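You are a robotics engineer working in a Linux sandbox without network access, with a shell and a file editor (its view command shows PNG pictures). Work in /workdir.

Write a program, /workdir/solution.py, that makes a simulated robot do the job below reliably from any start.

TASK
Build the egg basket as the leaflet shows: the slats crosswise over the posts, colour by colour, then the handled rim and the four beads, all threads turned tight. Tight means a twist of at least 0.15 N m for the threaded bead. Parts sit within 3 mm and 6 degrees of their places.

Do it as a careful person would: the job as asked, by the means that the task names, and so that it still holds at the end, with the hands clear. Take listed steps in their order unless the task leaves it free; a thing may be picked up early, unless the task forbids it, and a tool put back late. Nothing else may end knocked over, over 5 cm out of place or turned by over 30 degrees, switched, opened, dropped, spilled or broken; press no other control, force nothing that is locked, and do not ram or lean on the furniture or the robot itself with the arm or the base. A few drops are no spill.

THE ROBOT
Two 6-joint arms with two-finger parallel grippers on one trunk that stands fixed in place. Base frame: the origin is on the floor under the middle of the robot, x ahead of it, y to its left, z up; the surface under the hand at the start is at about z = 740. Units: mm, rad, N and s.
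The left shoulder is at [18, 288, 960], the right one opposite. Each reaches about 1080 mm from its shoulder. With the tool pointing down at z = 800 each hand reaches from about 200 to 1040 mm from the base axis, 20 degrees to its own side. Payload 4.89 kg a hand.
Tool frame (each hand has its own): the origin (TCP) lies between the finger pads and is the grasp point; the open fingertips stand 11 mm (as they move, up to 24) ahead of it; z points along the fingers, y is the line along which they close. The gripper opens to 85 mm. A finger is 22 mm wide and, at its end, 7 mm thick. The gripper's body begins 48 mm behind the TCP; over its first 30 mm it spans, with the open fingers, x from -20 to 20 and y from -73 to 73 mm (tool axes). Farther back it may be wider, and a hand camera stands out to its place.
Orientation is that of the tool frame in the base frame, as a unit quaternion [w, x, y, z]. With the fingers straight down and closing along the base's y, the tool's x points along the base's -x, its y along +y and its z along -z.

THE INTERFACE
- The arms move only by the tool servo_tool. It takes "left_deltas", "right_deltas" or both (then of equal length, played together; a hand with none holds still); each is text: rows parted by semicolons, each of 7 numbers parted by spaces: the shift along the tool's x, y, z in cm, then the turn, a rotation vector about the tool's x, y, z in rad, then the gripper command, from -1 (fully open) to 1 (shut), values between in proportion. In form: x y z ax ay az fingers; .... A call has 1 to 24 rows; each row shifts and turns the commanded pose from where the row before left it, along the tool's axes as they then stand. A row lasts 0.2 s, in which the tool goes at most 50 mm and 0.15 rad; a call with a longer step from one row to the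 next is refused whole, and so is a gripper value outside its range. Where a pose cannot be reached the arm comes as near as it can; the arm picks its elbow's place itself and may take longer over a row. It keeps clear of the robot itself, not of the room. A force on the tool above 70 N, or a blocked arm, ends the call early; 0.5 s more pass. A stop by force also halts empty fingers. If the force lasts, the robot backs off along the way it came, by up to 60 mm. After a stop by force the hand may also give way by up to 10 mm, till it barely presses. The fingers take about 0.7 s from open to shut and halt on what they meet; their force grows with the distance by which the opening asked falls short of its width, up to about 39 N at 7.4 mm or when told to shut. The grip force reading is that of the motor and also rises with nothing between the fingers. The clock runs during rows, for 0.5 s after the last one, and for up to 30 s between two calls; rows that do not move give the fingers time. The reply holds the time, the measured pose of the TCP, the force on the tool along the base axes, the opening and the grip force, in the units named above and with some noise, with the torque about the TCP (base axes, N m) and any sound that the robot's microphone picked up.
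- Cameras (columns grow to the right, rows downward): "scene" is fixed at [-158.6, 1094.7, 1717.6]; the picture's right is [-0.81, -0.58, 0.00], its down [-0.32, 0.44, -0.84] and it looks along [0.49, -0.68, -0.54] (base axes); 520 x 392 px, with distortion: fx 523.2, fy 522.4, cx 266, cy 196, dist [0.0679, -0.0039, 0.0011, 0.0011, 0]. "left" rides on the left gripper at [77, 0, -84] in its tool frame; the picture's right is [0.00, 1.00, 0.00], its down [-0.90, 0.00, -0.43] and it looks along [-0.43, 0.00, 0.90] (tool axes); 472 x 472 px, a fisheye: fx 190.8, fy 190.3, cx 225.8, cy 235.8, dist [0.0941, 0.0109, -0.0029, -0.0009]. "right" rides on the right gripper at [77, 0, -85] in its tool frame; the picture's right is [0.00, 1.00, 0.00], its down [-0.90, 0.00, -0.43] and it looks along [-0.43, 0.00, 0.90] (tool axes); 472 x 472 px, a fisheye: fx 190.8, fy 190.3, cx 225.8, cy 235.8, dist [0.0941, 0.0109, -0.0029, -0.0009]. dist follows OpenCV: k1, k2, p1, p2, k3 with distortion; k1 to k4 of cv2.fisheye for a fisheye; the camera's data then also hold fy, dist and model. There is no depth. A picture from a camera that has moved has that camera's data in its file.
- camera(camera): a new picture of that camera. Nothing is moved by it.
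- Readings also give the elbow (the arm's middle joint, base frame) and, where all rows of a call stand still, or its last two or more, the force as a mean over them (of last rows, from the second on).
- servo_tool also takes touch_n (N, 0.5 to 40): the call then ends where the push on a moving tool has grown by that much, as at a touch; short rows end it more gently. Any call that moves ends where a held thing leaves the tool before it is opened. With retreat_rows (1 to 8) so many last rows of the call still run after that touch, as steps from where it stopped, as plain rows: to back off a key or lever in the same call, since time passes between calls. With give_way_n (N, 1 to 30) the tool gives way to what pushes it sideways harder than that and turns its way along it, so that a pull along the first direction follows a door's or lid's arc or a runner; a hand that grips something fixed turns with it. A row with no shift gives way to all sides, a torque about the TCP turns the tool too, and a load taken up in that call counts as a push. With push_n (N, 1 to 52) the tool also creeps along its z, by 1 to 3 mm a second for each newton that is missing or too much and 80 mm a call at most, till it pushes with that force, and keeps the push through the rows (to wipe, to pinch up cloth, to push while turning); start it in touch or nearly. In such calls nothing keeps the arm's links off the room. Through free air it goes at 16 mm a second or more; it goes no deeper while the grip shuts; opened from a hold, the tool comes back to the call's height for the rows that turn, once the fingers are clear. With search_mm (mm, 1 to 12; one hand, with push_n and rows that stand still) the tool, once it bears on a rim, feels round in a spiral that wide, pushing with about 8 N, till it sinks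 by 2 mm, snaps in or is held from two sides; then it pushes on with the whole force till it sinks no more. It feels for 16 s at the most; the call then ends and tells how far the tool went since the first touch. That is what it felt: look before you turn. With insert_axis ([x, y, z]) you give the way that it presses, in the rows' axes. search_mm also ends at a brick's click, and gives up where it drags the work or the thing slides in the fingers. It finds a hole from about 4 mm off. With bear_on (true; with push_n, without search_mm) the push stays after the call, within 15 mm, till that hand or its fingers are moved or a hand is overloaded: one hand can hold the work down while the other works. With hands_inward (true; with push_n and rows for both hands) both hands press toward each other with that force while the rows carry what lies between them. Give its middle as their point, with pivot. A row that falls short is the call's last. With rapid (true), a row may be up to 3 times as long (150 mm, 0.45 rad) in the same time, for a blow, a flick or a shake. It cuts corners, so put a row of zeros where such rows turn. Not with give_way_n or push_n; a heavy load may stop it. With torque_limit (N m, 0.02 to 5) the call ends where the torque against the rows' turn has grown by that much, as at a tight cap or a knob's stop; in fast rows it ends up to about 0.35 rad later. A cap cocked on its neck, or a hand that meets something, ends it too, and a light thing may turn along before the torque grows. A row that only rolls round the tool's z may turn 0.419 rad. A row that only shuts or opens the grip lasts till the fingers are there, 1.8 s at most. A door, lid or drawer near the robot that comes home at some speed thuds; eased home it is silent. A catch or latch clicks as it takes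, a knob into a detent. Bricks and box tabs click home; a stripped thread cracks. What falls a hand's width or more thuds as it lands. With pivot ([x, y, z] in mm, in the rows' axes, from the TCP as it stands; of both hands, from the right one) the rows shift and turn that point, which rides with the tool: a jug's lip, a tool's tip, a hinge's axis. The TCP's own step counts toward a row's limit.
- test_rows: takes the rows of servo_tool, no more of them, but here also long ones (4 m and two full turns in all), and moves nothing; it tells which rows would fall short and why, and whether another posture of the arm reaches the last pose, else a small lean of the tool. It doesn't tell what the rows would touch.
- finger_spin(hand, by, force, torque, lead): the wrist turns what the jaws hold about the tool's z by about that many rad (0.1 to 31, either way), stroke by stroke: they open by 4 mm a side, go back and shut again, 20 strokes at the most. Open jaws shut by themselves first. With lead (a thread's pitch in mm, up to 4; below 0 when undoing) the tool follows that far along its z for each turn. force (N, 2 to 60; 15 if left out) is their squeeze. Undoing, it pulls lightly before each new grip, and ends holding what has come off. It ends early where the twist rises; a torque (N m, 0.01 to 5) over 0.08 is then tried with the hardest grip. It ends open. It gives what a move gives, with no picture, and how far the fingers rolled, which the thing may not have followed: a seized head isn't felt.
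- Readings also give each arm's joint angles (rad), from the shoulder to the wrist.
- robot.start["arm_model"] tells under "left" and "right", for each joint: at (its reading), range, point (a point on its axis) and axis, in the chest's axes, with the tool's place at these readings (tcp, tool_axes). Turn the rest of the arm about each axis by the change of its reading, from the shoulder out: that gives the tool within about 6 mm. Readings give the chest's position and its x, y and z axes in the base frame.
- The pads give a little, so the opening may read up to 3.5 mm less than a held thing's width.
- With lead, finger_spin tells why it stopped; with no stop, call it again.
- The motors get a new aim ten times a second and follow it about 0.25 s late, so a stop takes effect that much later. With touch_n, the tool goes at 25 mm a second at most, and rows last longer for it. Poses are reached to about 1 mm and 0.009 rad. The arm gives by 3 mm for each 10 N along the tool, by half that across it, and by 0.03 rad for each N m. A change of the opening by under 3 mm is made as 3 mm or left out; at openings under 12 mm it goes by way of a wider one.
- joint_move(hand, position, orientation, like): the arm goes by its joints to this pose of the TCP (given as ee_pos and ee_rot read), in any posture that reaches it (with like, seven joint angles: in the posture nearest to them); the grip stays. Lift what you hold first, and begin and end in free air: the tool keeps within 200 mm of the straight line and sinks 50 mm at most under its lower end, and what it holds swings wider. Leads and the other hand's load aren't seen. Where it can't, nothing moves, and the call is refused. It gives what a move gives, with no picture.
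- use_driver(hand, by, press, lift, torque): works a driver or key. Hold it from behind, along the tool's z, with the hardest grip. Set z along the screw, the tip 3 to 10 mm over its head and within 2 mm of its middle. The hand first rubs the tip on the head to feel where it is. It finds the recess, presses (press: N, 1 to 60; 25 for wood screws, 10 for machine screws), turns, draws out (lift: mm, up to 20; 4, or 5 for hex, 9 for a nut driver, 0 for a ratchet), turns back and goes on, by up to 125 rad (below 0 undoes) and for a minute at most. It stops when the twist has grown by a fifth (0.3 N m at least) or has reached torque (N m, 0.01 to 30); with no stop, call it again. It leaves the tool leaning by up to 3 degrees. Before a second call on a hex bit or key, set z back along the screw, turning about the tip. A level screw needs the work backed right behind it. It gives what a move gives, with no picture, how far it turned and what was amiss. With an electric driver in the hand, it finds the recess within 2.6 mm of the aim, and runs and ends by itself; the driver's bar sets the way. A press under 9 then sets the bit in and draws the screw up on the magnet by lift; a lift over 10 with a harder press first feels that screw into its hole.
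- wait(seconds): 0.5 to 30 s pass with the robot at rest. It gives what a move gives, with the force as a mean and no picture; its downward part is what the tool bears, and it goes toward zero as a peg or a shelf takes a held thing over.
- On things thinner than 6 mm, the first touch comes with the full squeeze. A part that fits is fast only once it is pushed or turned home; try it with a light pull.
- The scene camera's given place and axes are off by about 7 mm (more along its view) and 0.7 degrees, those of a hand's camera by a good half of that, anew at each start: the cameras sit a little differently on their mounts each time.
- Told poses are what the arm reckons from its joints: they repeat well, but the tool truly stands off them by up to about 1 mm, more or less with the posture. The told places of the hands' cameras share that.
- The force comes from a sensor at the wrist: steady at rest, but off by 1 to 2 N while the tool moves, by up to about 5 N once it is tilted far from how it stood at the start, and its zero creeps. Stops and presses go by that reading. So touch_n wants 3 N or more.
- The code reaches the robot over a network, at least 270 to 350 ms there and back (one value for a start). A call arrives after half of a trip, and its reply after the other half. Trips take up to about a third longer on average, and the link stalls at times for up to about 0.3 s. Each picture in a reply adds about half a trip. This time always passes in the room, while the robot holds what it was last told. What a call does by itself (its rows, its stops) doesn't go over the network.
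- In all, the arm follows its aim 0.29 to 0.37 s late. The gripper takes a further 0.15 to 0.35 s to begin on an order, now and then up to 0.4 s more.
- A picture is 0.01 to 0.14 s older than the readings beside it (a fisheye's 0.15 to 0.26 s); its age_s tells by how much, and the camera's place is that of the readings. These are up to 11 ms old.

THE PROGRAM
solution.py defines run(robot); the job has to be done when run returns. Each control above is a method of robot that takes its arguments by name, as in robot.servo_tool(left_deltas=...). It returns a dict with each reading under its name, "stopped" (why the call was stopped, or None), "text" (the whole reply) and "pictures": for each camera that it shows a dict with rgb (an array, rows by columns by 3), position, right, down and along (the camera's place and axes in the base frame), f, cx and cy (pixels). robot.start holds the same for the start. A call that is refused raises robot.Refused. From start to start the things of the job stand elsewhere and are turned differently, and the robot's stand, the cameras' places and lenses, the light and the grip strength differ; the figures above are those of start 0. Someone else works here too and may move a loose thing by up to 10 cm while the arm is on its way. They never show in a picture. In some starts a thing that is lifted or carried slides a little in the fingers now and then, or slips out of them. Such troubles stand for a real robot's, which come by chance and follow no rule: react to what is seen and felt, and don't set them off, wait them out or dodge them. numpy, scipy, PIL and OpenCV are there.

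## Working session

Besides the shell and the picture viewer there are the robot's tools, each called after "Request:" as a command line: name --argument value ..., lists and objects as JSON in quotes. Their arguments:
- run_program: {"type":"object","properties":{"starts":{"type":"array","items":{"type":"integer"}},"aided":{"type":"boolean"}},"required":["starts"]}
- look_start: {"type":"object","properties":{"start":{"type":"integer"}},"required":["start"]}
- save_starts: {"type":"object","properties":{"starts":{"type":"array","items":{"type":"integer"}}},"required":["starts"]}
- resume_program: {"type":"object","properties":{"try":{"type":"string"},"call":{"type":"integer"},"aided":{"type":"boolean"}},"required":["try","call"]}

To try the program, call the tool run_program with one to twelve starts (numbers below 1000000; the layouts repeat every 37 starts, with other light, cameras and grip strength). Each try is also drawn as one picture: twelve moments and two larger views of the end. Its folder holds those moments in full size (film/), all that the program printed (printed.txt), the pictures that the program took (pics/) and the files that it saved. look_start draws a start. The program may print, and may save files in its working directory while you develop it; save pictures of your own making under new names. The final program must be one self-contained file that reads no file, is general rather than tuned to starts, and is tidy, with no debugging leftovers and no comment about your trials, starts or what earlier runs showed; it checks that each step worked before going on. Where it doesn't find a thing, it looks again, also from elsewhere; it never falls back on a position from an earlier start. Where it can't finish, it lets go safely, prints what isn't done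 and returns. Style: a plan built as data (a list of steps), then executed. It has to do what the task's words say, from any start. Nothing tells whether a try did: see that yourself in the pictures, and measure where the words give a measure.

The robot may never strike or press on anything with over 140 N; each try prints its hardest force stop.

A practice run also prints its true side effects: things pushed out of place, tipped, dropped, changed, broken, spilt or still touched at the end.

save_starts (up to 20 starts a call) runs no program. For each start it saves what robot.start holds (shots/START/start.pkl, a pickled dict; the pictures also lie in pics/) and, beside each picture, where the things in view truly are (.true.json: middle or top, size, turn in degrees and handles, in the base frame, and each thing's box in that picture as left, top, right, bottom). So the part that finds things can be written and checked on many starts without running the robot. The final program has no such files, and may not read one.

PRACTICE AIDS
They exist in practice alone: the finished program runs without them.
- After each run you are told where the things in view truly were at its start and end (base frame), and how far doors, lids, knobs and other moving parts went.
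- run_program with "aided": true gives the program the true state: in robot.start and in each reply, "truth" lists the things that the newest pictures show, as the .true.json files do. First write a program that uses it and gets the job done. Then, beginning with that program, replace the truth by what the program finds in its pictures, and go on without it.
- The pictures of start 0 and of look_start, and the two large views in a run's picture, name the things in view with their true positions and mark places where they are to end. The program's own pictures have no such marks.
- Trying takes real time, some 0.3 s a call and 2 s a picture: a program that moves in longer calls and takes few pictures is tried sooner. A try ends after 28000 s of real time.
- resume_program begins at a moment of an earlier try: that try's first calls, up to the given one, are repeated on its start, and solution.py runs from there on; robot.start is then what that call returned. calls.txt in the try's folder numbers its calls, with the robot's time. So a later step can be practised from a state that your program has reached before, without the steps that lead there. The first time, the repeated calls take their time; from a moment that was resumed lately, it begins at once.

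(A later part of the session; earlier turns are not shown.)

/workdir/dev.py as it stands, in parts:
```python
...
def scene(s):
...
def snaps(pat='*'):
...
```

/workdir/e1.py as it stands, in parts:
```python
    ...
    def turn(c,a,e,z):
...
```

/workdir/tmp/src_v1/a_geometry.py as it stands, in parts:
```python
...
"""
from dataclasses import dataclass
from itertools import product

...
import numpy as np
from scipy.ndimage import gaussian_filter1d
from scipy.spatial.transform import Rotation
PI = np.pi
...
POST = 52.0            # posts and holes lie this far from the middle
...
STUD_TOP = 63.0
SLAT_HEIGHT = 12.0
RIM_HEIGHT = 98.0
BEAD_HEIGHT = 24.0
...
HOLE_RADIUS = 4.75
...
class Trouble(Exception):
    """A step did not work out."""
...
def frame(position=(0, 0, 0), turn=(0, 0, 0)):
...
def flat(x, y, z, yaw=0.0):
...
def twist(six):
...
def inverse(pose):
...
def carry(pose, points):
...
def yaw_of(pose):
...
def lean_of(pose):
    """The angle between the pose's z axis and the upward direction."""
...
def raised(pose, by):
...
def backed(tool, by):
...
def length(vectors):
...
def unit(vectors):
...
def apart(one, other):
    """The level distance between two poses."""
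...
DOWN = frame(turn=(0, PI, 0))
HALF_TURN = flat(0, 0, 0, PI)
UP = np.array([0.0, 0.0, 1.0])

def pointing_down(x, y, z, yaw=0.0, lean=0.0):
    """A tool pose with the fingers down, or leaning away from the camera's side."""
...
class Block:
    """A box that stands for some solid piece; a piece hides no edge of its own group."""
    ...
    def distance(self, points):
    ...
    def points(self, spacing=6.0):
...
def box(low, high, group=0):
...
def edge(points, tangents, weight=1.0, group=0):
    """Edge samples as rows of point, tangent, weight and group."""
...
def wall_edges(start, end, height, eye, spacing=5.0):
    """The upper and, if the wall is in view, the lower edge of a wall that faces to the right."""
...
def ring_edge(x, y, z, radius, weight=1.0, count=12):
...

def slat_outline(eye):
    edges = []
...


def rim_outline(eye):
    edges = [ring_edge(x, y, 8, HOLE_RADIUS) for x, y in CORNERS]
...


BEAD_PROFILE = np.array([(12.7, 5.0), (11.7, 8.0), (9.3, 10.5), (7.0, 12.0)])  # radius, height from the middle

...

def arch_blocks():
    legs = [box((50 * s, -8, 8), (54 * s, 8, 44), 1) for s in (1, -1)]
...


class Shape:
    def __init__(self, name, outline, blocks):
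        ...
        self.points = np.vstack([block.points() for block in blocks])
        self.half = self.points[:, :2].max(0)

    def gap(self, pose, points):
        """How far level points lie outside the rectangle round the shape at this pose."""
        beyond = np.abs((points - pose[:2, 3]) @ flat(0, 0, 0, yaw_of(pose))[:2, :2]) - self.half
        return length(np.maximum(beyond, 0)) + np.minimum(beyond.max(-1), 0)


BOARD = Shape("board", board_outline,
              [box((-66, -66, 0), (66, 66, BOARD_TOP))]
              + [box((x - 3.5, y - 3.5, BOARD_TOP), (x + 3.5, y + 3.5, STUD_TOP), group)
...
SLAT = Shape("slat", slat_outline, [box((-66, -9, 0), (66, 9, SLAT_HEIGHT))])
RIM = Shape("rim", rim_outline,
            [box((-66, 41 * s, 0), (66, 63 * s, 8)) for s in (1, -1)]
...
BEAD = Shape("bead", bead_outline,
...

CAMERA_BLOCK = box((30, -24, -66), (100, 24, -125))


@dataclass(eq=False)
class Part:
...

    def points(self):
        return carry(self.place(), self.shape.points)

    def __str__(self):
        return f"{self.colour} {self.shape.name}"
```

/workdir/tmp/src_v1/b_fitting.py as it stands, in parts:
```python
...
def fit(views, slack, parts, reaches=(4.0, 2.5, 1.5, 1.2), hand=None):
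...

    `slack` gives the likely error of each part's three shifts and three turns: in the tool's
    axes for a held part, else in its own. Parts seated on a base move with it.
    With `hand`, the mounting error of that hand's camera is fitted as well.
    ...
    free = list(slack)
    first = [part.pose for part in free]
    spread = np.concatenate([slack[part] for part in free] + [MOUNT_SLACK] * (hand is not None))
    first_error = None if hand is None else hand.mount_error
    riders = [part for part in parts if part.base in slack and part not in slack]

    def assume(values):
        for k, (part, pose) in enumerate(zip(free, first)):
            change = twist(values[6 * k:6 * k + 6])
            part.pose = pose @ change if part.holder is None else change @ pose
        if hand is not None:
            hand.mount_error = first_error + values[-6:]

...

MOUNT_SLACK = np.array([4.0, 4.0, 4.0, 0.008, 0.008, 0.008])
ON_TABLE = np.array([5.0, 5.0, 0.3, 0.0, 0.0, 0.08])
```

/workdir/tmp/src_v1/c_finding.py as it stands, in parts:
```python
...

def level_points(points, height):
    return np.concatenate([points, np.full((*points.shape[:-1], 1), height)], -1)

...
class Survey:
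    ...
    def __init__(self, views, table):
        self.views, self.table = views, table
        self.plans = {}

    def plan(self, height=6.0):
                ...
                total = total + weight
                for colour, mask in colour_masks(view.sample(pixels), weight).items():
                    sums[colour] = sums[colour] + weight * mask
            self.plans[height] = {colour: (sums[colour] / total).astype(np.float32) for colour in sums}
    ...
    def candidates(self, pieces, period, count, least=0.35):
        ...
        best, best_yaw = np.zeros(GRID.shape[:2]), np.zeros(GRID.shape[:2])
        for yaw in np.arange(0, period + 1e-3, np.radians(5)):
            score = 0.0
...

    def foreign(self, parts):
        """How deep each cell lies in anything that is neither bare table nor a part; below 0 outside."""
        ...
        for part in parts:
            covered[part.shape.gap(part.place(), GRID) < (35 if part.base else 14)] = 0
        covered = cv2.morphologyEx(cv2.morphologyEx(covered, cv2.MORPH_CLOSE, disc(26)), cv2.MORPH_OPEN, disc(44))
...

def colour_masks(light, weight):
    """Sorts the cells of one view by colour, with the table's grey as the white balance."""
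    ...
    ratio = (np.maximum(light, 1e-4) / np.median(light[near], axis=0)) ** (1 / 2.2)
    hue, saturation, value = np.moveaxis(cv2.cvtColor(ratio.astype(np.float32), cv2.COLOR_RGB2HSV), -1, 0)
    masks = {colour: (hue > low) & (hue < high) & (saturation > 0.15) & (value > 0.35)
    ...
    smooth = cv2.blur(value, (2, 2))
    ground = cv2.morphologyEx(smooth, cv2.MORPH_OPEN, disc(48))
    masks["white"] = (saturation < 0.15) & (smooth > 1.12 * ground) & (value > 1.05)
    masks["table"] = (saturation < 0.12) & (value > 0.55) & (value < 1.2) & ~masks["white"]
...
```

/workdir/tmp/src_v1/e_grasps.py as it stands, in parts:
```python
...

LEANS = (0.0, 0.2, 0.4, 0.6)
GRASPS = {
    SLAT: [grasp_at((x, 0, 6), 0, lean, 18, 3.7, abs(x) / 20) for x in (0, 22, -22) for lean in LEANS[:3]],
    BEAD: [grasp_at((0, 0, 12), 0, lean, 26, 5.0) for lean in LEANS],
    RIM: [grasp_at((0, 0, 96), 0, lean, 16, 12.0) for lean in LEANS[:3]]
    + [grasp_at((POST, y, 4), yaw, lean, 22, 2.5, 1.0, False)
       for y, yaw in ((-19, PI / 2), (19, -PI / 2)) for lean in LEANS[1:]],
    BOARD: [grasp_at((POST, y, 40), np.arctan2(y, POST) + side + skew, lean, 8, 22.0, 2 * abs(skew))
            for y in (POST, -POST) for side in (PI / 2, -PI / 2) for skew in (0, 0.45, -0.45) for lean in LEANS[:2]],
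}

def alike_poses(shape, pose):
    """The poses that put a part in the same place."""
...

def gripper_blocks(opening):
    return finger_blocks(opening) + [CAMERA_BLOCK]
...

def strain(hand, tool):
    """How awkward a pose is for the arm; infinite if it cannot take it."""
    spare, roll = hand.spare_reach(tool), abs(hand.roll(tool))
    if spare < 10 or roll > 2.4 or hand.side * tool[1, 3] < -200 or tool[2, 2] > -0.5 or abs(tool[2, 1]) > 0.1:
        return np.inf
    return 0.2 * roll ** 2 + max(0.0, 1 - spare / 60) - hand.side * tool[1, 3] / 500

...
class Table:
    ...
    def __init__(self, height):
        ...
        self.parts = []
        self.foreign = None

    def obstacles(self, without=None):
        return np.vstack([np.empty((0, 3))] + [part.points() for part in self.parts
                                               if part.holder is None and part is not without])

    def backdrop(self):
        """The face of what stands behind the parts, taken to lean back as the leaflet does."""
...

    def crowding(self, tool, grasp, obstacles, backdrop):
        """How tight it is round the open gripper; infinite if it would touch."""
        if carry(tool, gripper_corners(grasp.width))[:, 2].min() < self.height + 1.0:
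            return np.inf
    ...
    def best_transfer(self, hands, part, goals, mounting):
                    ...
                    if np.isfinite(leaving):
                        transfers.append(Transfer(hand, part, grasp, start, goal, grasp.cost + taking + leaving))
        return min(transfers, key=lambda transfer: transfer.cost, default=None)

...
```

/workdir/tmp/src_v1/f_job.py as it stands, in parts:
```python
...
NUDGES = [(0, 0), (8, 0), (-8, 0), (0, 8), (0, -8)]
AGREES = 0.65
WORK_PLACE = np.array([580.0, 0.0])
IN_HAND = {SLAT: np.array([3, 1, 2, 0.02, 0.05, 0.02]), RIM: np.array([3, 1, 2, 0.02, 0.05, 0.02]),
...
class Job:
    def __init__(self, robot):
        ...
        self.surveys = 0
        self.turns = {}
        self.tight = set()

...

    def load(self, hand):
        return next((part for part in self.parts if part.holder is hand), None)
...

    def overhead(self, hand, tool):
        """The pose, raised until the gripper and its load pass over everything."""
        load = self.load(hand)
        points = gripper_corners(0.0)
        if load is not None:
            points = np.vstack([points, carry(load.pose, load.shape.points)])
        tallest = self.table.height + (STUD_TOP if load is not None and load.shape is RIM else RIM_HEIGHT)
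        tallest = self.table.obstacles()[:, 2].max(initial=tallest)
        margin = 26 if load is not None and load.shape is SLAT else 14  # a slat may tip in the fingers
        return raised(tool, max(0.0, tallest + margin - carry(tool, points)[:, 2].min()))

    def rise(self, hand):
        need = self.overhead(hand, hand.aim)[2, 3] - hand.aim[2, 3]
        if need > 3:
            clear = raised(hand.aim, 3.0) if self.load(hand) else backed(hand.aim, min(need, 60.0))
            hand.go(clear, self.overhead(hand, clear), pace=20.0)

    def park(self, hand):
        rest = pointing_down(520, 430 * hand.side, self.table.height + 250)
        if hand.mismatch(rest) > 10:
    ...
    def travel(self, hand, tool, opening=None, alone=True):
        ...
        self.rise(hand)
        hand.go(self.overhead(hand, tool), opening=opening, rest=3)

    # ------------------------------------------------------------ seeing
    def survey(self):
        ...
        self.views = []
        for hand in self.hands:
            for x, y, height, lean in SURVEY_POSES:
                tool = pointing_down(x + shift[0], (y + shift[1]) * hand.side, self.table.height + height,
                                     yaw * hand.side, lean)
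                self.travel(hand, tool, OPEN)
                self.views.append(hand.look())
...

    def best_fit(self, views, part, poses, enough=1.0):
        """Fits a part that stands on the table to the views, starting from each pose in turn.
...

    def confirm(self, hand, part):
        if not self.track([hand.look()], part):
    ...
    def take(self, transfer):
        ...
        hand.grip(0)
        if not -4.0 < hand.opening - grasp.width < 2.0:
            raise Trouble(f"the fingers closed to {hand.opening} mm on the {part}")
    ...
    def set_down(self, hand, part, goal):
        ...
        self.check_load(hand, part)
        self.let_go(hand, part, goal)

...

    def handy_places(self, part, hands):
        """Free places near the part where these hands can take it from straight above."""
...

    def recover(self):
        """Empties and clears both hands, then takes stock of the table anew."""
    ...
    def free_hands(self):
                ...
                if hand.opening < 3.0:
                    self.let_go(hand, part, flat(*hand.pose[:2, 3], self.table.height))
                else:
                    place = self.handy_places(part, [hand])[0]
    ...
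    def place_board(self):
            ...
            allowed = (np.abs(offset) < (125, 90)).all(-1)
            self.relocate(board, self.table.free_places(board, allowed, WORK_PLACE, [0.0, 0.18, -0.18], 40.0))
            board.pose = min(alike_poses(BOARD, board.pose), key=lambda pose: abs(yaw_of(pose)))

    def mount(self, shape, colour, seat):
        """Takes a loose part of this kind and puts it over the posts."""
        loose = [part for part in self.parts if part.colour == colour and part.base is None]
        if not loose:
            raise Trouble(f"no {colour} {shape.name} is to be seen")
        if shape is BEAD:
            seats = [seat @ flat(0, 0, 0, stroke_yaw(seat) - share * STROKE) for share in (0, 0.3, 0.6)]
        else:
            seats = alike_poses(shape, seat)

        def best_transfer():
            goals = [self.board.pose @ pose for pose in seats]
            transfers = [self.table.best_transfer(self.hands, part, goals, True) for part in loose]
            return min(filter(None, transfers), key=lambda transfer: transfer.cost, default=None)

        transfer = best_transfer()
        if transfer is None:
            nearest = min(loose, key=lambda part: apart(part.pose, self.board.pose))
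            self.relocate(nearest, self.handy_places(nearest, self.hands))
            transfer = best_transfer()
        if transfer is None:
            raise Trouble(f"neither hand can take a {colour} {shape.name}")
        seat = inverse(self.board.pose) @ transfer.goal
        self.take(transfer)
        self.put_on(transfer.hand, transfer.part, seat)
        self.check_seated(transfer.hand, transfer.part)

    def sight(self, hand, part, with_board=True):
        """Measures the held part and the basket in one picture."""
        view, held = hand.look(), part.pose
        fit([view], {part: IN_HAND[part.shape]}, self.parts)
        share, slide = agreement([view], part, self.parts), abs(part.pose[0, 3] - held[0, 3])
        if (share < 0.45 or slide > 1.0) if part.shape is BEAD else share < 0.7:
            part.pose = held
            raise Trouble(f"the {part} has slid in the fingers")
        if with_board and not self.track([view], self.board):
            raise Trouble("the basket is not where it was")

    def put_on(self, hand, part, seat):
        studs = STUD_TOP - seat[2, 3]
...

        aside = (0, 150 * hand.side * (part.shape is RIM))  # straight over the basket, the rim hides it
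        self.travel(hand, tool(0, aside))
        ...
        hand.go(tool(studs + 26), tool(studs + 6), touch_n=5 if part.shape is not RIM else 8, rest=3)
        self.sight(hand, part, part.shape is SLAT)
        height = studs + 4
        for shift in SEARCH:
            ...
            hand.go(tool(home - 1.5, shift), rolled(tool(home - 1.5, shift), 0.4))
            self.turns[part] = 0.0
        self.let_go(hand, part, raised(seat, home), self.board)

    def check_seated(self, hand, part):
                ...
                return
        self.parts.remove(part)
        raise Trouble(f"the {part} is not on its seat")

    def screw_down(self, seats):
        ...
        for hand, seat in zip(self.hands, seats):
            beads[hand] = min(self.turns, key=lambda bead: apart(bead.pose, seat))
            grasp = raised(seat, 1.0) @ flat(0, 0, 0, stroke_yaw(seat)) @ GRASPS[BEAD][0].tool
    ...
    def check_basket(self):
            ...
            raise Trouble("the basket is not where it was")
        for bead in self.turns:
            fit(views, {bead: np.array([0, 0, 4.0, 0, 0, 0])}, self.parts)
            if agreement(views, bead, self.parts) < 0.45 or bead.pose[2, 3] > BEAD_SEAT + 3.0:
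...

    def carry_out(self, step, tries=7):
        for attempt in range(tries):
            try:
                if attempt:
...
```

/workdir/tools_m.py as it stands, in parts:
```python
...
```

View /workdir/tmp/m.png

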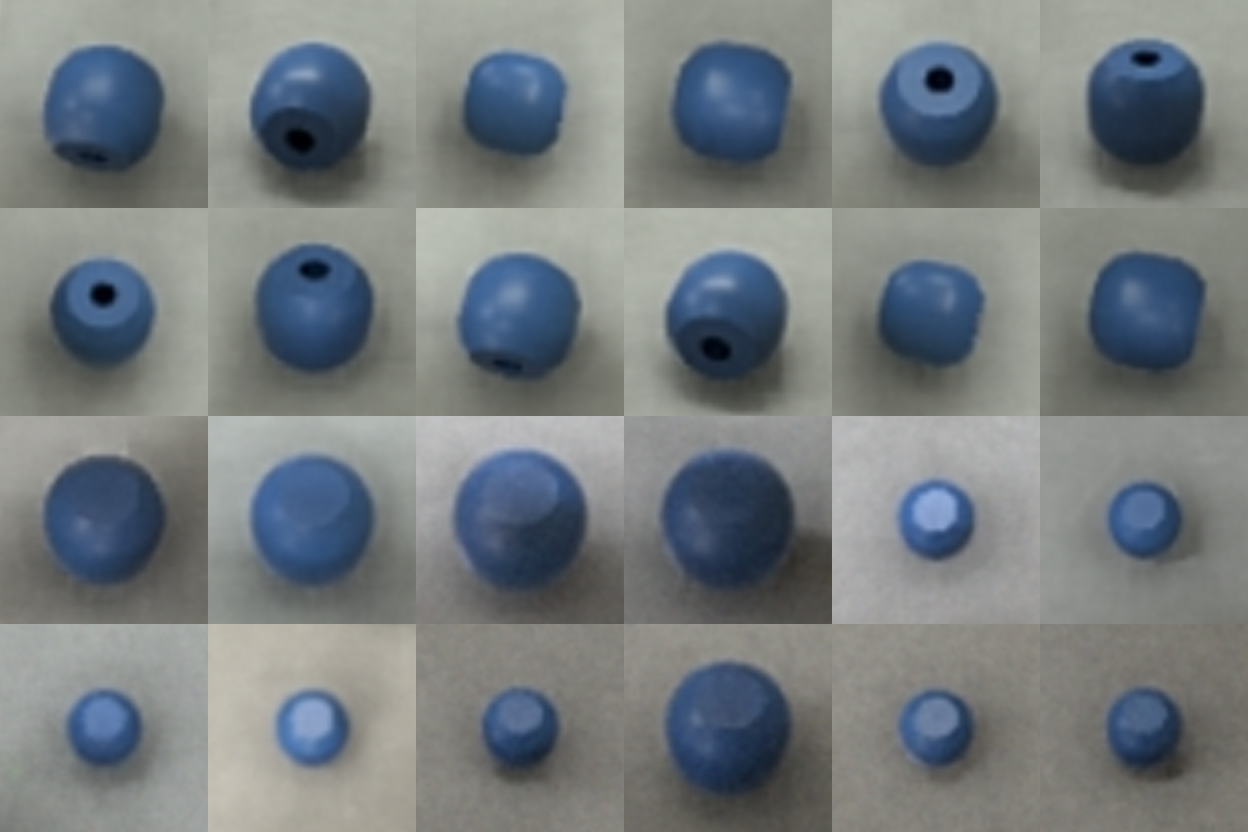

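```bash
cd /workdir; python3 - <<'E'
import re
s=open('src/a_geometry.py').read()
old=s[s.index('BEAD_PROFILE = '):s.index('def arch_blocks')]
new='''BEAD_PROFILE = np.array([(8.5, -12.0), (11.6, -8.3), (12.8, -4.0),  # radius, height from the middle
                         (12.7, 5.0), (11.7, 8.0), (9.3, 10.5), (7.0, 12.0)])


def bead_outline(eye, count=32):
    middle = np.array([0, 0, BEAD_HEIGHT / 2])
    sight = unit(eye - middle)
    across = unit(np.cross(sight, (0.6, 0.8, 0.0) if abs(sight[2]) > 0.99 else UP))
    angle = (np.arange(count)[:, None] + 0.5) * 2 * PI / count
    spoke = np.cos(angle) * across + np.sin(angle) * np.cross(sight, across)
    slant = 14.0 / length(eye - middle)
    normal = np.sqrt(1 - slant ** 2) * spoke + slant * sight
    farthest = (np.stack([length(normal[:, :2]), normal[:, 2]], 1) @ BEAD_PROFILE.T).argmax(1)
    radius, height = BEAD_PROFILE[farthest].T
    edges = [edge(middle + np.column_stack([radius[:, None] * unit(normal[:, :2]), height]), np.cross(sight, spoke))]
    if abs(sight[2]) > 0.3:
        radius, height = BEAD_PROFILE[-1 if sight[2] > 0 else 0]
        face = ring_edge(0, 0, middle[2] + height, radius, count=16)
        edges.append(face[face[:, :2] @ sight[:2] > -1.0])
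    return edges


'''
s=s.replace(old,new)
s=s.replace('''        self.half = self.points[:, :2].max(0)
''','''        self.half = self.points[:, :2].max(0)
        self.middle = self.points[:, 2].max() / 2 * UP

    def tipped(self, middle, yaw=0.0, turn=(0, 0, 0)):
        """The pose with the shape's middle at this point, turned over and then about the upright."""
        return flat(*middle, yaw) @ frame(turn=turn) @ frame(-self.middle)
''')
s=s.replace('''    def points(self):
        return carry(self.place(), self.shape.points)
''','''    def points(self):
        return carry(self.place(), self.shape.points)

    def middle(self):
        return carry(self.place(), self.shape.middle)
''')
open('src/a_geometry.py','w').write(s)
s=open('src/b_fitting.py').read()
s=s.replace('''in the tool's
    axes for a held part, else in its own. Parts seated on a base move with it.''','''about the TCP
    for a held part, else about its middle. Parts seated on a base move with it.''')
s=s.replace('''    first = [part.pose for part in free]
''','''    first = [part.pose for part in free]
    pivots = [frame(carry(part.pose, part.shape.middle) * (part.holder is None)) for part in free]
''')
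s=s.replace('''        for k, (part, pose) in enumerate(zip(free, first)):
            change = twist(values[6 * k:6 * k + 6])
            part.pose = pose @ change if part.holder is None else change @ pose
''','''        for k, (part, pose, pivot) in enumerate(zip(free, first, pivots)):
            part.pose = pivot @ twist(values[6 * k:6 * k + 6]) @ inverse(pivot) @ pose
''')
open('src/b_fitting.py','w').write(s)
E
cat > t9.py <<'E'
from dev import *
L,mount,err=pickle.load(open('tmp/beadviews.pkl','rb'))
class H: pass
h=H(); h.mount=mount; h.mount_error=err; h.opening=44
SPOKES=unit(np.stack(np.meshgrid(*3*[np.arange(-5.5,6)]),-1).reshape(-1,3))
def hole(view,middle):
    spokes=SPOKES[SPOKES@unit(view.camera[:3,3]-middle)>.35]
    pts=middle+12*spokes; spokes=spokes[view.past_fingers(pts)]; pts=middle+12*spokes
    sh=view.sample(view.project(pts)[None])[0,:,2]; r=sh/np.median(sh)
    k=r<max(.07,r.min()*1.01)
    return r.min(),unit(spokes[k].mean(0))
def ex(v,b,parts):
    c=b.middle(); out=[]
    for tilt,yaw in [(0,0)]+[(PI/2,y) for y in np.arange(12)*PI/6]:
        b.pose=BEAD.tipped(c+UP*.8*(tilt>0),yaw,(0,tilt,0)); fit([v],{b:np.array([5,5,.3,0,0,.15*(tilt>0)])},parts,(4,2.5,1.5,1.2))
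        out.append([agreement([v],b,parts,t) for t in(.8,.5)]); 
        if not tilt: c=b.middle(); r,d=hole(v,c)
    o=np.array(out); k=o[1:,1].argmax()
    return 'up %s side %s yaw %d  hole %.3f el %.0f az %.0f'%(o[0].round(2),o[1:].max(0).round(2),k*30,r,np.degrees(np.arcsin(d[2])),np.degrees(np.arctan2(d[1],d[0])))
for p,t in L:
    b=Part(BEAD,'blue',BEAD.tipped((*t['centre'][:2],752))); print(t['tilt'],ex(View(p,h),b,[b]))
S=[s for s in snaps() if s['parts'][s['idx']][0]=='bead']
for s in S:
    v,parts,b=scene(s); b.pose=s['after']; d=length(v.camera[:3,3]-b.middle())
    if d<150: print(s['run'],'%.0f'%d,ex(v,b,parts))
E
python3 t9.py
```

```text
0 up [1.   0.98] side [0.7  0.56] yaw 90  hole 0.224 el 7 az -144
86 up [0.75 0.7 ] side [1.   0.78] yaw 0  hole 0.069 el 5 az -175
86 up [0.73 0.59] side [0.87 0.79] yaw 0  hole -0.003 el -7 az -180
86 up [0.64 0.42] side [1.   0.89] yaw 0  hole 0.358 el 5 az -100
86 up [0.68 0.59] side [1.   0.89] yaw 0  hole 0.350 el -18 az 72
180 up [0.75 0.68] side [0.8 0.6] yaw 120  hole -0.009 el 88 az 180
180 up [0.8  0.78] side [1.   0.81] yaw 270  hole -0.062 el 84 az -164
180 up [0.75 0.68] side [0.69 0.55] yaw 330  hole -0.022 el 90 az 45
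180 up [0.79 0.75] side [0.85 0.76] yaw 300  hole 0.019 el 84 az 75
86 up [0.79 0.7 ] side [0.9  0.85] yaw 270  hole 0.103 el 5 az 175
86 up [0.71 0.55] side [0.87 0.8 ] yaw 180  hole 0.003 el -8 az 179
86 up [0.69 0.49] side [1.   0.89] yaw 0  hole 0.314 el 5 az -114
86 up [0.58 0.46] side [0.89 0.81] yaw 0  hole 0.288 el -24 az 95
012_start2 149 up [0.86 0.75] side [0.66 0.57] yaw 60  hole 0.234 el 5 az -135
012_start2 150 up [0.82 0.7 ] side [0.72 0.55] yaw 120  hole 0.395 el 4 az -135
012_start2 149 up [0.81 0.76] side [0.73 0.65] yaw 120  hole 0.325 el 15 az -128
012_start2 150 up [0.92 0.77] side [0.75 0.71] yaw 120  hole 0.138 el -24 az -128
012_start2 149 up [0.89 0.82] side [0.71 0.58] yaw 90  hole 0.213 el -5 az -175
```

```bash
cd /workdir; python3 - <<'E'
def sub(s,a,b,n=1):
    assert s.count(a)>=1,a
    return s.replace(a,b) if n==0 else s.replace(a,b,n)
def between(s,a,b): return s[s.index(a):s.index(b,s.index(a))]
# ---- geometry
s=open('src/a_geometry.py').read()
s=sub(s,between(s,'def slat_outline','def rim_outline'),'''def bar_outline(eye, half_width=SLAT_HEIGHT / 2, height=SLAT_WIDTH):
    edges = []
    for s in (1, -1):
        edges += wall_edges((63 * s, half_width * s), (-63 * s, half_width * s), height, eye)
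        edges += wall_edges((66 * s, (3 - half_width) * s), (66 * s, (half_width - 3) * s), height, eye, 3.0)
    return edges


def slat_outline(eye):
    holes = [ring_edge(x, 0, SLAT_HEIGHT, HOLE_RADIUS) for x in (POST, -POST)]
    return bar_outline(eye, SLAT_WIDTH / 2, SLAT_HEIGHT) + holes


''')
s=sub(s,'SLAT_HEIGHT = 12.0\n','SLAT_WIDTH = 18.0\nSLAT_HEIGHT = 12.0\n')
s=sub(s,'RIM = Shape(','SLAT_ON_EDGE = Shape("slat", bar_outline, [box((-66, -6, 0), (66, 6, SLAT_WIDTH))])\nRIM = Shape(')
s=sub(s,'CAMERA_BLOCK = box((30, -24, -66), (100, 24, -125))\n','CAMERA_BLOCK = box((30, -24, -66), (100, 24, -125))\nWRIST_BLOCK = box((-60, -60, -170), (60, 60, -320))\n')
s=sub(s,'HALF_TURN = flat(0, 0, 0, PI)\n','')
s=sub(s,'from scipy.ndimage import gaussian_filter1d','from scipy.ndimage import gaussian_filter1d, maximum_filter1d')
s=sub(s,'from dataclasses import','from collections import defaultdict\nfrom dataclasses import')
open('src/a_geometry.py','w').write(s)
# ---- fitting
s=open('src/b_fitting.py').read()
s=sub(s,'MOUNT_SLACK = np.array','''def hole_direction(view, middle):
    """The direction from a bead's middle to its black hole, if this view shows the hole."""
    spokes = unit(np.stack(np.meshgrid(*3 * [np.arange(-5.5, 6)]), -1).reshape(-1, 3))
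    points = middle + BEAD_HEIGHT / 2 * spokes
    seen = (spokes @ unit(view.camera[:3, 3] - middle) > 0.35) & view.past_fingers(points)
    if not seen.any():
        return None
    blue = view.sample(view.project(points[seen])[None])[0, :, 2]
    black = blue < 0.05 * np.median(blue)
    return unit(spokes[seen][black].mean(0)) if black.sum() > 2 else None


MOUNT_SLACK = np.array''')
s=s.rstrip('\n')+'\nASTRAY = np.array([5.0, 5.0, 5.0, 0.1, 0.1, 0.08])\n'
open('src/b_fitting.py','w').write(s)
# ---- finding
s=open('src/c_finding.py').read()
s=sub(s,'def level_points','''def cell_of(points):
    cells = np.round((points[..., :2] - GRID[0, 0]) / CELL).astype(int)
    return tuple(np.moveaxis(np.clip(cells, 0, np.array(GRID.shape[:2]) - 1), -1, 0))


def level_points''')
s=sub(s,'''        self.plans = {}
''','''        self.plans, self.greys = {}, {}
''')
s=sub(s,'''                for colour, mask in colour_masks(view.sample(pixels), weight).items():
''','''                light = view.sample(pixels)
                if view not in self.greys:
                    self.greys[view] = np.median(light[(weight > 0.25 * weight.max()) & (GRID[..., 0] > 440)], axis=0)
                for colour, mask in colour_masks(light / self.greys[view], disc(48)).items():
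''')
s=sub(s,'''        self.plans, self.greys = {}, {}
''','''        self.plans, self.greys = {}, {}
        self.plan()
''')
s=sub(s,'np.arange(0, period + 1e-3, np.radians(5))','np.arange(-period / 2, period / 2 + 1e-3, np.radians(5))')
s=sub(s,'    def foreign(self, parts):','''    def support(self, colour, parts):
        """A function that rates points: 1 where all views show this colour and no known part has it, 0 on bare table."""
        ratings = {}
        for view in self.views:
            masks = colour_masks(view.light / self.greys[view], disc(130))
            rating = (0.4 + 0.6 * masks[colour] - 0.4 * masks["table"]).astype(np.float32)
            for part in parts:
                for block in part.shape.blocks if part.colour == colour else ():
                    corners = carry(part.place(), Block(block.pose, block.half + 2).points(20.0))
                    cv2.fillConvexPoly(rating, cv2.convexHull(np.int32(view.project(corners))), 0.3)
            ratings[view] = cv2.GaussianBlur(rating, (0, 0), 1.0)

        def rate(points):
            total = sum(cv2.remap(rating, view.project(points).astype(np.float32), None, cv2.INTER_LINEAR,
                                  borderValue=0.4) for view, rating in ratings.items())
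            return total / len(ratings) * (points[..., 2] > self.table - 1)
        return rate

    def stray_pose(self, shape, colour, parts, foreign):
        """The pose, however tilted or raised, at which the shape best covers what is left of its colour."""
        rate, random = self.support(colour, parts), np.random.default_rng(0)
        spots = random.uniform((*GRID[0, 0], self.table), (*GRID[-1, -1], self.table + 110), (800, 800, 3))
        in_front = FACE_SLOPE * (foreign[cell_of(spots)] - 10) < spots[..., 2] - self.table - 25
        spots = spots.reshape(-1, 3)[np.argsort(-(rate(spots) * in_front).ravel())[:80]]
        points = 0.97 * (random.choice(shape.points, 90) - shape.middle)
        limits = np.array([0.8, 0.9, 2 * PI]) * (shape is not BEAD)
        angles = random.uniform(-limits, limits, (12000, 3)) * random.uniform(0.2, 1, (12000, 1))
        middles = random.choice(spots, 12000) - Rotation.from_euler("xyz", angles).apply(random.choice(points, 12000))
        for spread in 0.8 ** np.arange(12):
            turns = Rotation.from_euler("xyz", angles).as_matrix()
            best = np.argsort(-rate(middles[:, None] + points @ turns.transpose(0, 2, 1)).mean(1))[:60].repeat(25)
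            jitter = random.normal(0, spread, (len(best), 6)) * (np.arange(len(best)) % 25 > 0)[:, None]
            middles = middles[best] + 7 * jitter[:, :3]
            angles = np.clip(angles[best] + 0.14 * jitter[:, 3:], -limits, limits)
        return shape.tipped(middles[0], 0.0, Rotation.from_euler("xyz", angles[0]).as_rotvec())

    def foreign(self, parts):''')
s=sub(s,between(s,'def colour_masks','    hue, sat'),'''def colour_masks(light, patch):
    """Sorts light, given as a share of the table's grey, by colour; white things are narrower than the patch."""
    ratio = np.maximum(light, 1e-3) ** (1 / 2.2)
''')
s=sub(s,'cv2.MORPH_OPEN, disc(48))\n    masks','cv2.MORPH_OPEN, patch)\n    masks')
s=sub(s,'HUES = ','FACE_SLOPE = 2.7       # of the leaflet, a tent card\nHUES = ')
s=sub(s,'(35 if part.base else 14)] = 0','(35 if part.base or part.pose[2, 3] > self.table + 3 else 14)] = 0')
open('src/c_finding.py','w').write(s)
# ---- grasps
s=open('src/e_grasps.py').read()
s=sub(s,'LEANS = (0.0','''def turning_grasp(lean):
    """Taken at one of TURNING_LEANS and set down at the other, a bead makes a quarter turn."""
    return Grasp(pointing_down(*BEAD.middle, 0, lean) @ frame((0, 0, 3.0 - fingertip(26))), 26, 3.0, False)


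TURNING_LEANS = (0.6, -0.95)
LEANS = (0.0''')
s=sub(s,between(s,'    SLAT: [grasp_at','    RIM: [grasp'),'''    SLAT: [grasp_at((x, 0, 6), 0, lean, 18, 3.7, abs(x) / 20) for x in (0, 22, -22) for lean in LEANS[:3]]
    + [grasp_at((x, 0, 6), 0, lean, 18, 0.0, 3.0, False) for x in (0, 22, -22, 50, -50) for lean in LEANS[::2]],
    SLAT_ON_EDGE: [grasp_at((x, 0, 9), 0, lean, 12, -1.0, abs(x) / 20) for x in (0, 22, -22, 50, -50) for lean in LEANS[:3]],
    BEAD: [grasp_at((0, 0, 12), 0, lean, 26, 5.0) for lean in LEANS]
    + [grasp_at((-5, 0, 12), 0, lean, 26, 2.0, 2.5, False) for lean in LEANS]
    + [turning_grasp(lean + over) for lean in TURNING_LEANS for over in (0, PI)],
''')
s=sub(s,'def alike_poses','''UNTURNED = [(0, 0, 0)]
RIGHTING = {SLAT: [UNTURNED], RIM: [UNTURNED],  # how a stray part is to be set down, the first choice first
            SLAT_ON_EDGE: [[(0.85, 0, 0), (-0.85, 0, 0)]], BEAD: [UNTURNED, [(0, PI / 2, 0), (0, -PI / 2, 0)]]}


def alike_poses''')
s=sub(s,between(s,'def gripper_blocks','def strain'),'''def resting_poses(shape, place, turns):
    """The poses in which a part, turned over in one of these ways, touches the table at this place."""
    tipped = [shape.tipped((0, 0, 0), 0.0, turn) for turn in turns]
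    return [pose @ raised(tip, -carry(tip, shape.points)[:, 2].min()) for pose in alike_poses(shape, place) for tip in tipped]


@cache
def gripper_blocks(opening):
    return finger_blocks(opening) + [CAMERA_BLOCK, WRIST_BLOCK]


@cache
def gripper_points(opening):
    return np.vstack([block.points(30.0) for block in gripper_blocks(opening)])


def clearance(tool, opening, points):
    points = carry(inverse(tool), points)
    near = points[(np.abs(points - (20, 0, -145)) < (100, 100, 190)).all(1)]
    return min([15.0] + [block.distance(near).min() for block in gripper_blocks(opening) if len(near)])


''')
s=sub(s,' or abs(tool[2, 1]) > 0.1:',':')
s=sub(s,'return 0.2 * roll ** 2 +','return 0.2 * roll ** 2 + 3 * abs(tool[2, 1]) +')
s=sub(s,'''        self.foreign = None
''','''        self.foreign = None
        self.variety = 0.0  # how far a choice may differ from the best, so that a failed one is not just repeated
        self.random = np.random.default_rng(0)
''')
s=sub(s,between(s,'    def backdrop','    def crowding'),'''    def relief(self, points):
        """The height of the tallest thing near each of these points."""
        tops, things = np.full(GRID.shape[:2], self.height + BEAD_HEIGHT), self.obstacles()
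        np.maximum.at(tops, cell_of(things), things[:, 2])
        return cv2.dilate(tops, disc(50))[cell_of(points)]

    def is_astray(self, part):
        return part.shape is SLAT_ON_EDGE or lean_of(part.pose) > 0.07 or part.pose[2, 3] > self.height + 3.0

    def backdrop(self):
        """The face of what stands behind the parts, taken to lean back as the leaflet does."""
        cells, depth = GRID[::2, ::2], self.foreign[::2, ::2]
        face = (depth > 0) & (depth < 100) & (cells[..., 0] > 600)
        return np.column_stack([cells[face], self.height + FACE_SLOPE * depth[face]])

    def viewpoints(self, hands, point, distance, count):
        """Hands and tool poses that show the point from this far, from directions well apart."""
        things, options, chosen = np.vstack([self.obstacles(), self.backdrop()]), [], []
        for hand, yaw, lean in product(hands, np.arange(12) * PI / 6, (0.1, 0.4)):
            tool = backed(pointing_down(*point, yaw, lean), distance)
            cost = strain(hand, tool) + 2 * abs(lean - distance / 500)
            if np.isfinite(cost) and all(clearance(raised(tool, by), OPEN, things) > 10 for by in (0, 40, 80)):
                options.append((cost, hand, tool))

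        def cost_beside_chosen(option):
            return option[0] + sum(3 * max(0.0, 0.4 + option[2][:2, 0] @ tool[:2, 0]) + (hand is not option[1])
                                   for hand, tool in chosen)

        while options and len(chosen) < count:
            chosen.append(min(options, key=cost_beside_chosen)[1:])
        return chosen

''')
s=sub(s,'gripper_corners(grasp.width)','gripper_points(grasp.width)')
s=sub(s,'''                        transfers.append(Transfer(hand, part, grasp, start, goal, grasp.cost + taking + leaving))
''','''                        cost = grasp.cost + taking + leaving + self.variety * self.random.random()
                        transfers.append(Transfer(hand, part, grasp, start, goal, cost))
''')
open('src/e_grasps.py','w').write(s)
s=open('src/a_geometry.py').read()
s=sub(s,'from itertools import','from functools import cache\nfrom itertools import')
open('src/a_geometry.py','w').write(s)
# ---- job
s=open('src/f_job.py').read()
s=sub(s,'AGREES = 0.65\n','AGREES = defaultdict(lambda: 0.65, {BEAD: 0.5})  # the share of its outline that a view must show of a part\n')
s=sub(s,'        self.turns = {}\n','        self.awaited = None\n        self.turns = defaultdict(float)\n')
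s=sub(s,'    def load(self, hand):','''    def loose(self):
        return [part for part in self.parts if part.base is None and part is not self.board]

    def is_mounted(self, wanted):
        return any(part.colour == wanted.colour and apart(part.pose, wanted.pose) < 5 for part in self.seated())

    def lacks(self, colour, count):
        return sum(part.colour == colour for part in self.parts) < count

    def load(self, hand):''')
s=sub(s,between(s,'    def overhead','    def rise'),'''    def overhead(self, hand, tool):
        """The pose, raised until the gripper and its load pass over everything.

        A bead would roll far after a fall, so it is kept as low as the things near it allow.
        """
        load = self.load(hand)
        shape, points = load and load.shape, carry(tool, gripper_points(0.0))
        if load is not None:
            points = np.vstack([points, carry(load.place(tool), shape.points)])
        if shape is BEAD:
            tops = self.table.relief(points)
        else:
            tops = self.table.obstacles()[:, 2].max(initial=self.table.height + (STUD_TOP if shape is RIM else RIM_HEIGHT))
        margin = 26 if shape is SLAT else 14  # a slat may tip in the fingers
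        return raised(tool, max(0.0, (tops + margin - points[:, 2]).max()))

''')
s=sub(s,'pointing_down(520, 430 * hand.side,','pointing_down(520, 480 * hand.side,')
s=sub(s,'''        hand.go(self.overhead(hand, tool), opening=opening, rest=3)
''','''        load = self.load(hand)
        way = hand.path(hand.aim, tool, 25.0) if load and load.shape is BEAD else [tool]
        heights = maximum_filter1d([self.overhead(hand, pose)[2, 3] for pose in way], 5, mode="nearest")
        hand.go(*[raised(pose, height - pose[2, 3]) for pose, height in zip(way, heights)], opening=opening, rest=3)
''')
s=sub(s,between(s,'    def best_fit','    def confirm'),'''    def views_round(self, point, distance, count):
        for hand, tool in self.table.viewpoints(self.hands, point, distance, count):
            self.travel(hand, tool, OPEN)
            if hand.mismatch(tool) > 8:
                hand.go(tool, touch_n=5, rest=3)
            yield hand.look()

    def best_fit(self, views, part, poses, least, enough=1.0):
        """Fits a resting part to the views, starting from each pose in turn.

        Tells whether the views show it; if not, the part keeps its pose.
        """
        best_share, best_pose = least, part.pose
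        for pose in poses:
            part.pose = pose
            fit(views, {part: ON_TABLE}, self.parts, WIDE_REACHES)
            share = agreement(views, part, self.parts)
            if share > best_share:
                best_share, best_pose = share, raised(part.pose, pose[2, 3] - part.pose[2, 3])
            if share > enough:
                break
        part.pose = best_pose
        return best_share > least

    def track(self, views, part):
        """Measures a part anew near its known place."""
        return self.best_fit(views, part, [frame((x, y, 0)) @ part.pose for x, y in NUDGES], AGREES[part.shape], 0.82)

    def find_parts(self):
        survey = Survey(self.views, self.table.height)
        self.table.parts = self.seated()
        self.find_board(survey)
        if self.awaited and not self.is_mounted(self.awaited) and agreement(self.views, self.awaited, self.parts) > 0.6:
            self.parts.append(self.awaited)
        for shape, colour, count in KIT:
            for pose in survey.candidates([(shape, colour, np.eye(4))], PI * (shape is not BEAD), count + 2):
                part = Part(shape, colour, pose)
                poses = [pose, pose @ flat(0, 0, 0, PI / 2)] if shape is RIM else [pose]
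                if (self.lacks(colour, count) and BOARD.gap(self.board.pose, pose[:2, 3]) > 0
                        and self.best_fit(self.views, part, poses, AGREES[shape] + 0.12)):
                    self.parts.append(part)
        for shape, colour, count in KIT:
            if self.lacks(colour, count):
                self.find_stray(survey, shape, colour)
        self.table.foreign = survey.foreign(self.parts)

    def find_board(self, survey):
        pieces = [(BOARD, "wood", np.eye(4))] + [(part.shape, part.colour, part.pose) for part in self.seated()]
        known = self.board is not None
        self.board = self.board or Part(BOARD, "wood", np.eye(4))
        self.parts.append(self.board)
        if known and self.track(self.views, self.board):
            return
        poses = survey.candidates(pieces, PI if self.seated() else PI / 2, 3, 0.15) + known * [self.board.pose]
        if not self.best_fit(self.views, self.board, poses, 0.5):
            raise Trouble("the floor board is not to be seen")
        if not self.seated() and survey.grain_is_crosswise(self.board.pose):
            self.board.pose = self.board.pose @ flat(0, 0, 0, PI / 2)

    def find_stray(self, survey, shape, colour):
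        """Looks from close by for a part that may lie tipped over or on top of something."""
        known = list(self.parts)
        self.parts.append(Part(shape, colour, survey.stray_pose(shape, colour, known, self.table.foreign)))
        views = list(self.views_round(self.parts[-1].middle(), 190.0, 4))
        self.table.parts = known
        if not views:
            return
        survey, found = Survey(views, self.table.height), []
        for form in (SLAT, SLAT_ON_EDGE) if shape is SLAT else (shape,):
            found.append(Part(form, colour, survey.stray_pose(form, colour, known, self.table.foreign)))
            fit(views, {found[-1]: ASTRAY * np.repeat([1, form is not BEAD], 3)}, known, WIDE_REACHES)
        part = max(found, key=lambda part: agreement(views, part, known))
        if agreement(views, part, known) > 0.5:
            if not self.table.is_astray(part):
                part.pose = flat(*part.pose[:2, 3], self.table.height, yaw_of(part.pose))
            self.parts.append(part)

    def examine(self, bead):
        """Finds out from close by which way up a bead lies: by its hole, or else by its outline."""
        views, lead = [], 0.0
        for view in self.views_round(bead.middle(), 45.0, 3):
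            views.append(view)
            if not self.track(views, bead):
                raise Trouble(f"the {bead} is not where it was")
            middle, upright = bead.middle(), bead.pose
            hole = hole_direction(view, middle)
            if hole is not None:
                bead.pose = BEAD.tipped(middle, np.arctan2(-hole[1], -hole[0]), (0, PI if hole[2] > 0.7 else PI / 2, 0))
                return
            lying = [BEAD.tipped(middle + 0.8 * UP, yaw, (0, PI / 2, 0)) for yaw in np.arange(12) * PI / 6]
            hiding_hole = [pose for pose in lying
                           if all(pose[:3, 2] @ unit(middle - seen.camera[:3, 3]) < 0.5 for seen in views)]
            lead = agreement(views, bead, self.parts, 0.6)
            self.best_fit(views, bead, hiding_hole, 0.0)
            lead -= agreement(views, bead, self.parts, 0.6)
            bead.pose, other = upright, bead.pose
            if lead > 0.08:
                break
        if lead < 0:
            bead.pose = other

''')
s=sub(s,'hand.opening - grasp.width < 2.0:','hand.opening - grasp.width < 3.5:')
s=sub(s,between(s,'    def handy_places','    def recover'),'''    def handy_places(self, part, hands, home=None):
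        """Free places, near the part or near home, where these hands can take it from straight above."""
        reach = np.min([length(GRID - hand.shoulder[:2]) for hand in hands], axis=0)
        allowed = (reach < 820) & (GRID[..., 0] > 440) & (np.abs(GRID[..., 1]) < 380)
        return self.table.free_places(part, allowed, home or part.place()[:2, 3], [yaw_of(part.place())], 55.0)

    def relocate(self, part, places, turns=UNTURNED):
        """Moves a part to one of the places; tells whether a hand could."""
        for place in places[:30:3]:
            transfer = self.table.best_transfer(self.hands, part, resting_poses(part.shape, place, turns), False)
            if transfer is not None:
                self.take(transfer)
                self.set_down(transfer.hand, part, transfer.goal)
                if part.shape is SLAT_ON_EDGE:
                    part.shape, part.pose = SLAT, place
                self.confirm(transfer.hand, part)
                return True
        return False

    def set_right(self, part):
        """Lays a stray part flat on the table, or turns it part of the way there."""
        places = self.handy_places(part, self.hands, (580.0, np.copysign(280.0, part.pose[1, 3])))
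        if any(self.relocate(part, places, turns) for turns in RIGHTING[part.shape]):
            return
        if part.shape is BEAD:
            part.pose = BEAD.tipped(part.middle())
            if self.relocate(part, places):
                return
        raise Trouble(f"neither hand can get at the stray {part}")

''')
s=sub(s,'''                    self.let_go(hand, part, flat(*hand.pose[:2, 3], self.table.height))
''','''                    self.parts.remove(part)
''')
s=sub(s,'''        for hand in self.hands:
            self.rise(hand)

    # ------------------------------------------------------------ the steps''','''        for hand in self.hands:
            self.rise(hand)
            hand.go(raised(hand.aim, max(0.0, self.table.height + 210 - hand.aim[2, 3])), pace=20.0)

    # ------------------------------------------------------------ the steps''')
s=sub(s,'''            self.relocate(board, self.table.free_places(board, allowed, WORK_PLACE, [0.0, 0.18, -0.18], 40.0))
''','''            if not self.relocate(board, self.table.free_places(board, allowed, WORK_PLACE, [0.0, 0.18, -0.18], 40.0)):
                raise Trouble("neither hand can move the floor board")
''')
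s=sub(s,between(s,'    def mount','    def sight'),'''    def mount(self, shape, colour, seat):
        """Takes a loose part of this kind and puts it over the posts, unless one has dropped there."""
        self.awaited = Part(shape, colour, raised(seat, THREAD * (shape is BEAD)), base=self.board)
        if self.is_mounted(self.awaited):
            return
        if shape is BEAD:
            seats = [seat @ flat(0, 0, 0, stroke_yaw(seat) - share * STROKE) for share in (0, 0.3, 0.6)]
        else:
            seats = alike_poses(shape, seat)
        transfer = self.make_ready(shape, colour, [self.board.pose @ pose for pose in seats])
        seat = inverse(self.board.pose) @ transfer.goal
        self.take(transfer)
        self.put_on(transfer.hand, transfer.part, seat)
        self.check_seated(transfer.hand, transfer.part)

    def make_ready(self, shape, colour, goals):
        """Sets stray parts right and brings a part of this kind within reach; returns the way to take it to a goal."""
        for _ in range(8):
            strays = list(filter(self.table.is_astray, self.loose()))
            if strays:
                self.set_right(max(strays, key=lambda part: part.middle()[2]))
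                continue
            loose = [part for part in self.loose() if part.colour == colour]
            if not loose:
                raise Trouble(f"no {colour} {shape.name} is to be seen")
            transfers = [self.table.best_transfer(self.hands, part, goals, True) for part in loose]
            transfer = min(filter(None, transfers), key=lambda transfer: transfer.cost, default=None)
            if transfer is None:
                nearest = min(loose, key=lambda part: apart(part.pose, self.board.pose))
                if not self.relocate(nearest, self.handy_places(nearest, self.hands)):
                    break
                continue
            if shape is BEAD:
                self.examine(transfer.part)
            if not self.table.is_astray(transfer.part):
                return transfer
        raise Trouble(f"neither hand can take a {colour} {shape.name}")

''')
s=sub(s,between(s,'        aside = (0, 150','        self.sight(hand, part, part.shape is SLAT)\n        height = studs + 4'),'''        # Straight over the basket the rim would hide it, and a bead could fall in.
        aside = (0, {SLAT: 0, RIM: 150 * hand.side, BEAD: np.copysign(35, seat[1, 3])}[part.shape])
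        hover = studs + (12 if part.shape is BEAD else 26)
        self.travel(hand, tool(0, aside))
        hand.go(tool(hover, aside), touch_n=5, rest=3)
        self.sight(hand, part)
        if part.shape is RIM:
            hand.go(tool(hover), pace=25.0)
        hand.go(tool(hover), tool(studs + 6), touch_n=5 if part.shape is not RIM else 8, rest=3)
''')
s=sub(s,'            self.turns[part] = 0.0\n        self.let_go','        self.let_go')
s=sub(s,'min(self.turns, key=lambda bead: apart(bead.pose, seat))','min(self.seated(), key=lambda part: length(part.pose[:3, 3] - seat[:3, 3]))')
s=sub(s,'for bead in self.turns:\n            fit','for bead in self.tight:\n            fit')
s=sub(s,'def carry_out(self, step, tries=7):\n        for attempt in range(tries):\n','def carry_out(self, step, tries=12):\n        for attempt in range(tries):\n            self.table.variety = 0.5 * max(0, attempt - 2)\n')
open('src/f_job.py','w').write(s)
E
./build.sh && python3 -c "import solution" && cat t8.py t7.py
```

```text
# offline: find_parts on the survey pictures of 12 layouts (uncalibrated cameras) and on replays
from t6 import *
class FR:
    Refused=KeyError
    def __init__(s,st): s.start=st
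from replay import replay
for run in sys.argv[1:]:
    ns,old=replay(run,41)
    job=Job(FR(old.robot.start)); job.table.height=old.table.height
    for h,o in zip(job.hands,old.hands): h.mount_error=o.mount_error
    job.views=[View(v.lens,job.hands[v.hand.name=='right']) for v in old.views]
    t=time.time(); job.find_parts(); print(run,len(job.parts),' '.join('%s%.2f'%(p.colour[0],agreement(job.views,p,job.parts)) for p in job.parts),'%.0fs'%(time.time()-t))
from t6 import *
class FR:
    Refused=KeyError
    def __init__(s,st): s.start=st
def d(t): 
    tool=t.start@t.grasp.tool; e=t.goal@t.grasp.tool
    return '%s c%.1f ln%.0f w%d r%.1f>%.1f sp%.0f'%(t.hand.name[0],t.cost,np.degrees(np.arccos(-tool[2,2])),t.grasp.width,t.hand.roll(tool),t.hand.roll(e),t.hand.spare_reach(tool))
for n in ([int(a) for a in sys.argv[1:]] or range(12)):
    H,V,tr=load(n); t0=time.time()
    job=Job(FR(pickle.load(open(f'shots/{n}/start.pkl','rb')))); job.views=V
    job.sketch_parts(); assert len(job.parts)==12,len(job.parts)
    for p in job.parts:
        t=min([t for t in tr if t['name']==NAMES[p.shape.name]],key=lambda t:length(t['centre'][:2]-p.pose[:2,3]))
        p.pose=flat(*t['centre'][:2],740,np.radians(t['yaw']))
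    job.board=job.parts[0]; log=[]
    def take(t): log.append(f'{t.part.colour[:2]}:'+d(t)); t.part.pose=t.start
    def set_down(h,p,g): p.pose=g; log[-1]+=' ->(%.0f %.0f %.0f gap %.0f)'%(*g[:2,3],np.degrees(yaw_of(g)),p.shape.gap(g,job.table.obstacles(p)[:,:2]).min())
    def put_on(h,p,seat): p.pose=seat; p.base=job.board
    job.take=take; job.set_down=set_down; job.put_on=put_on; job.confirm=job.check_seated=lambda *a:None
    for s in make_plan(job)[5:17]:
        try: s.action(*s.arguments)
        except Trouble as e: log.append('TROUBLE '+str(e))
    print(n,'%.0fs'%(time.time()-t0),' | '.join(l for l in log if '->' in l or 'TR' in l or float(l.split()[1][1:])>1.5))
```

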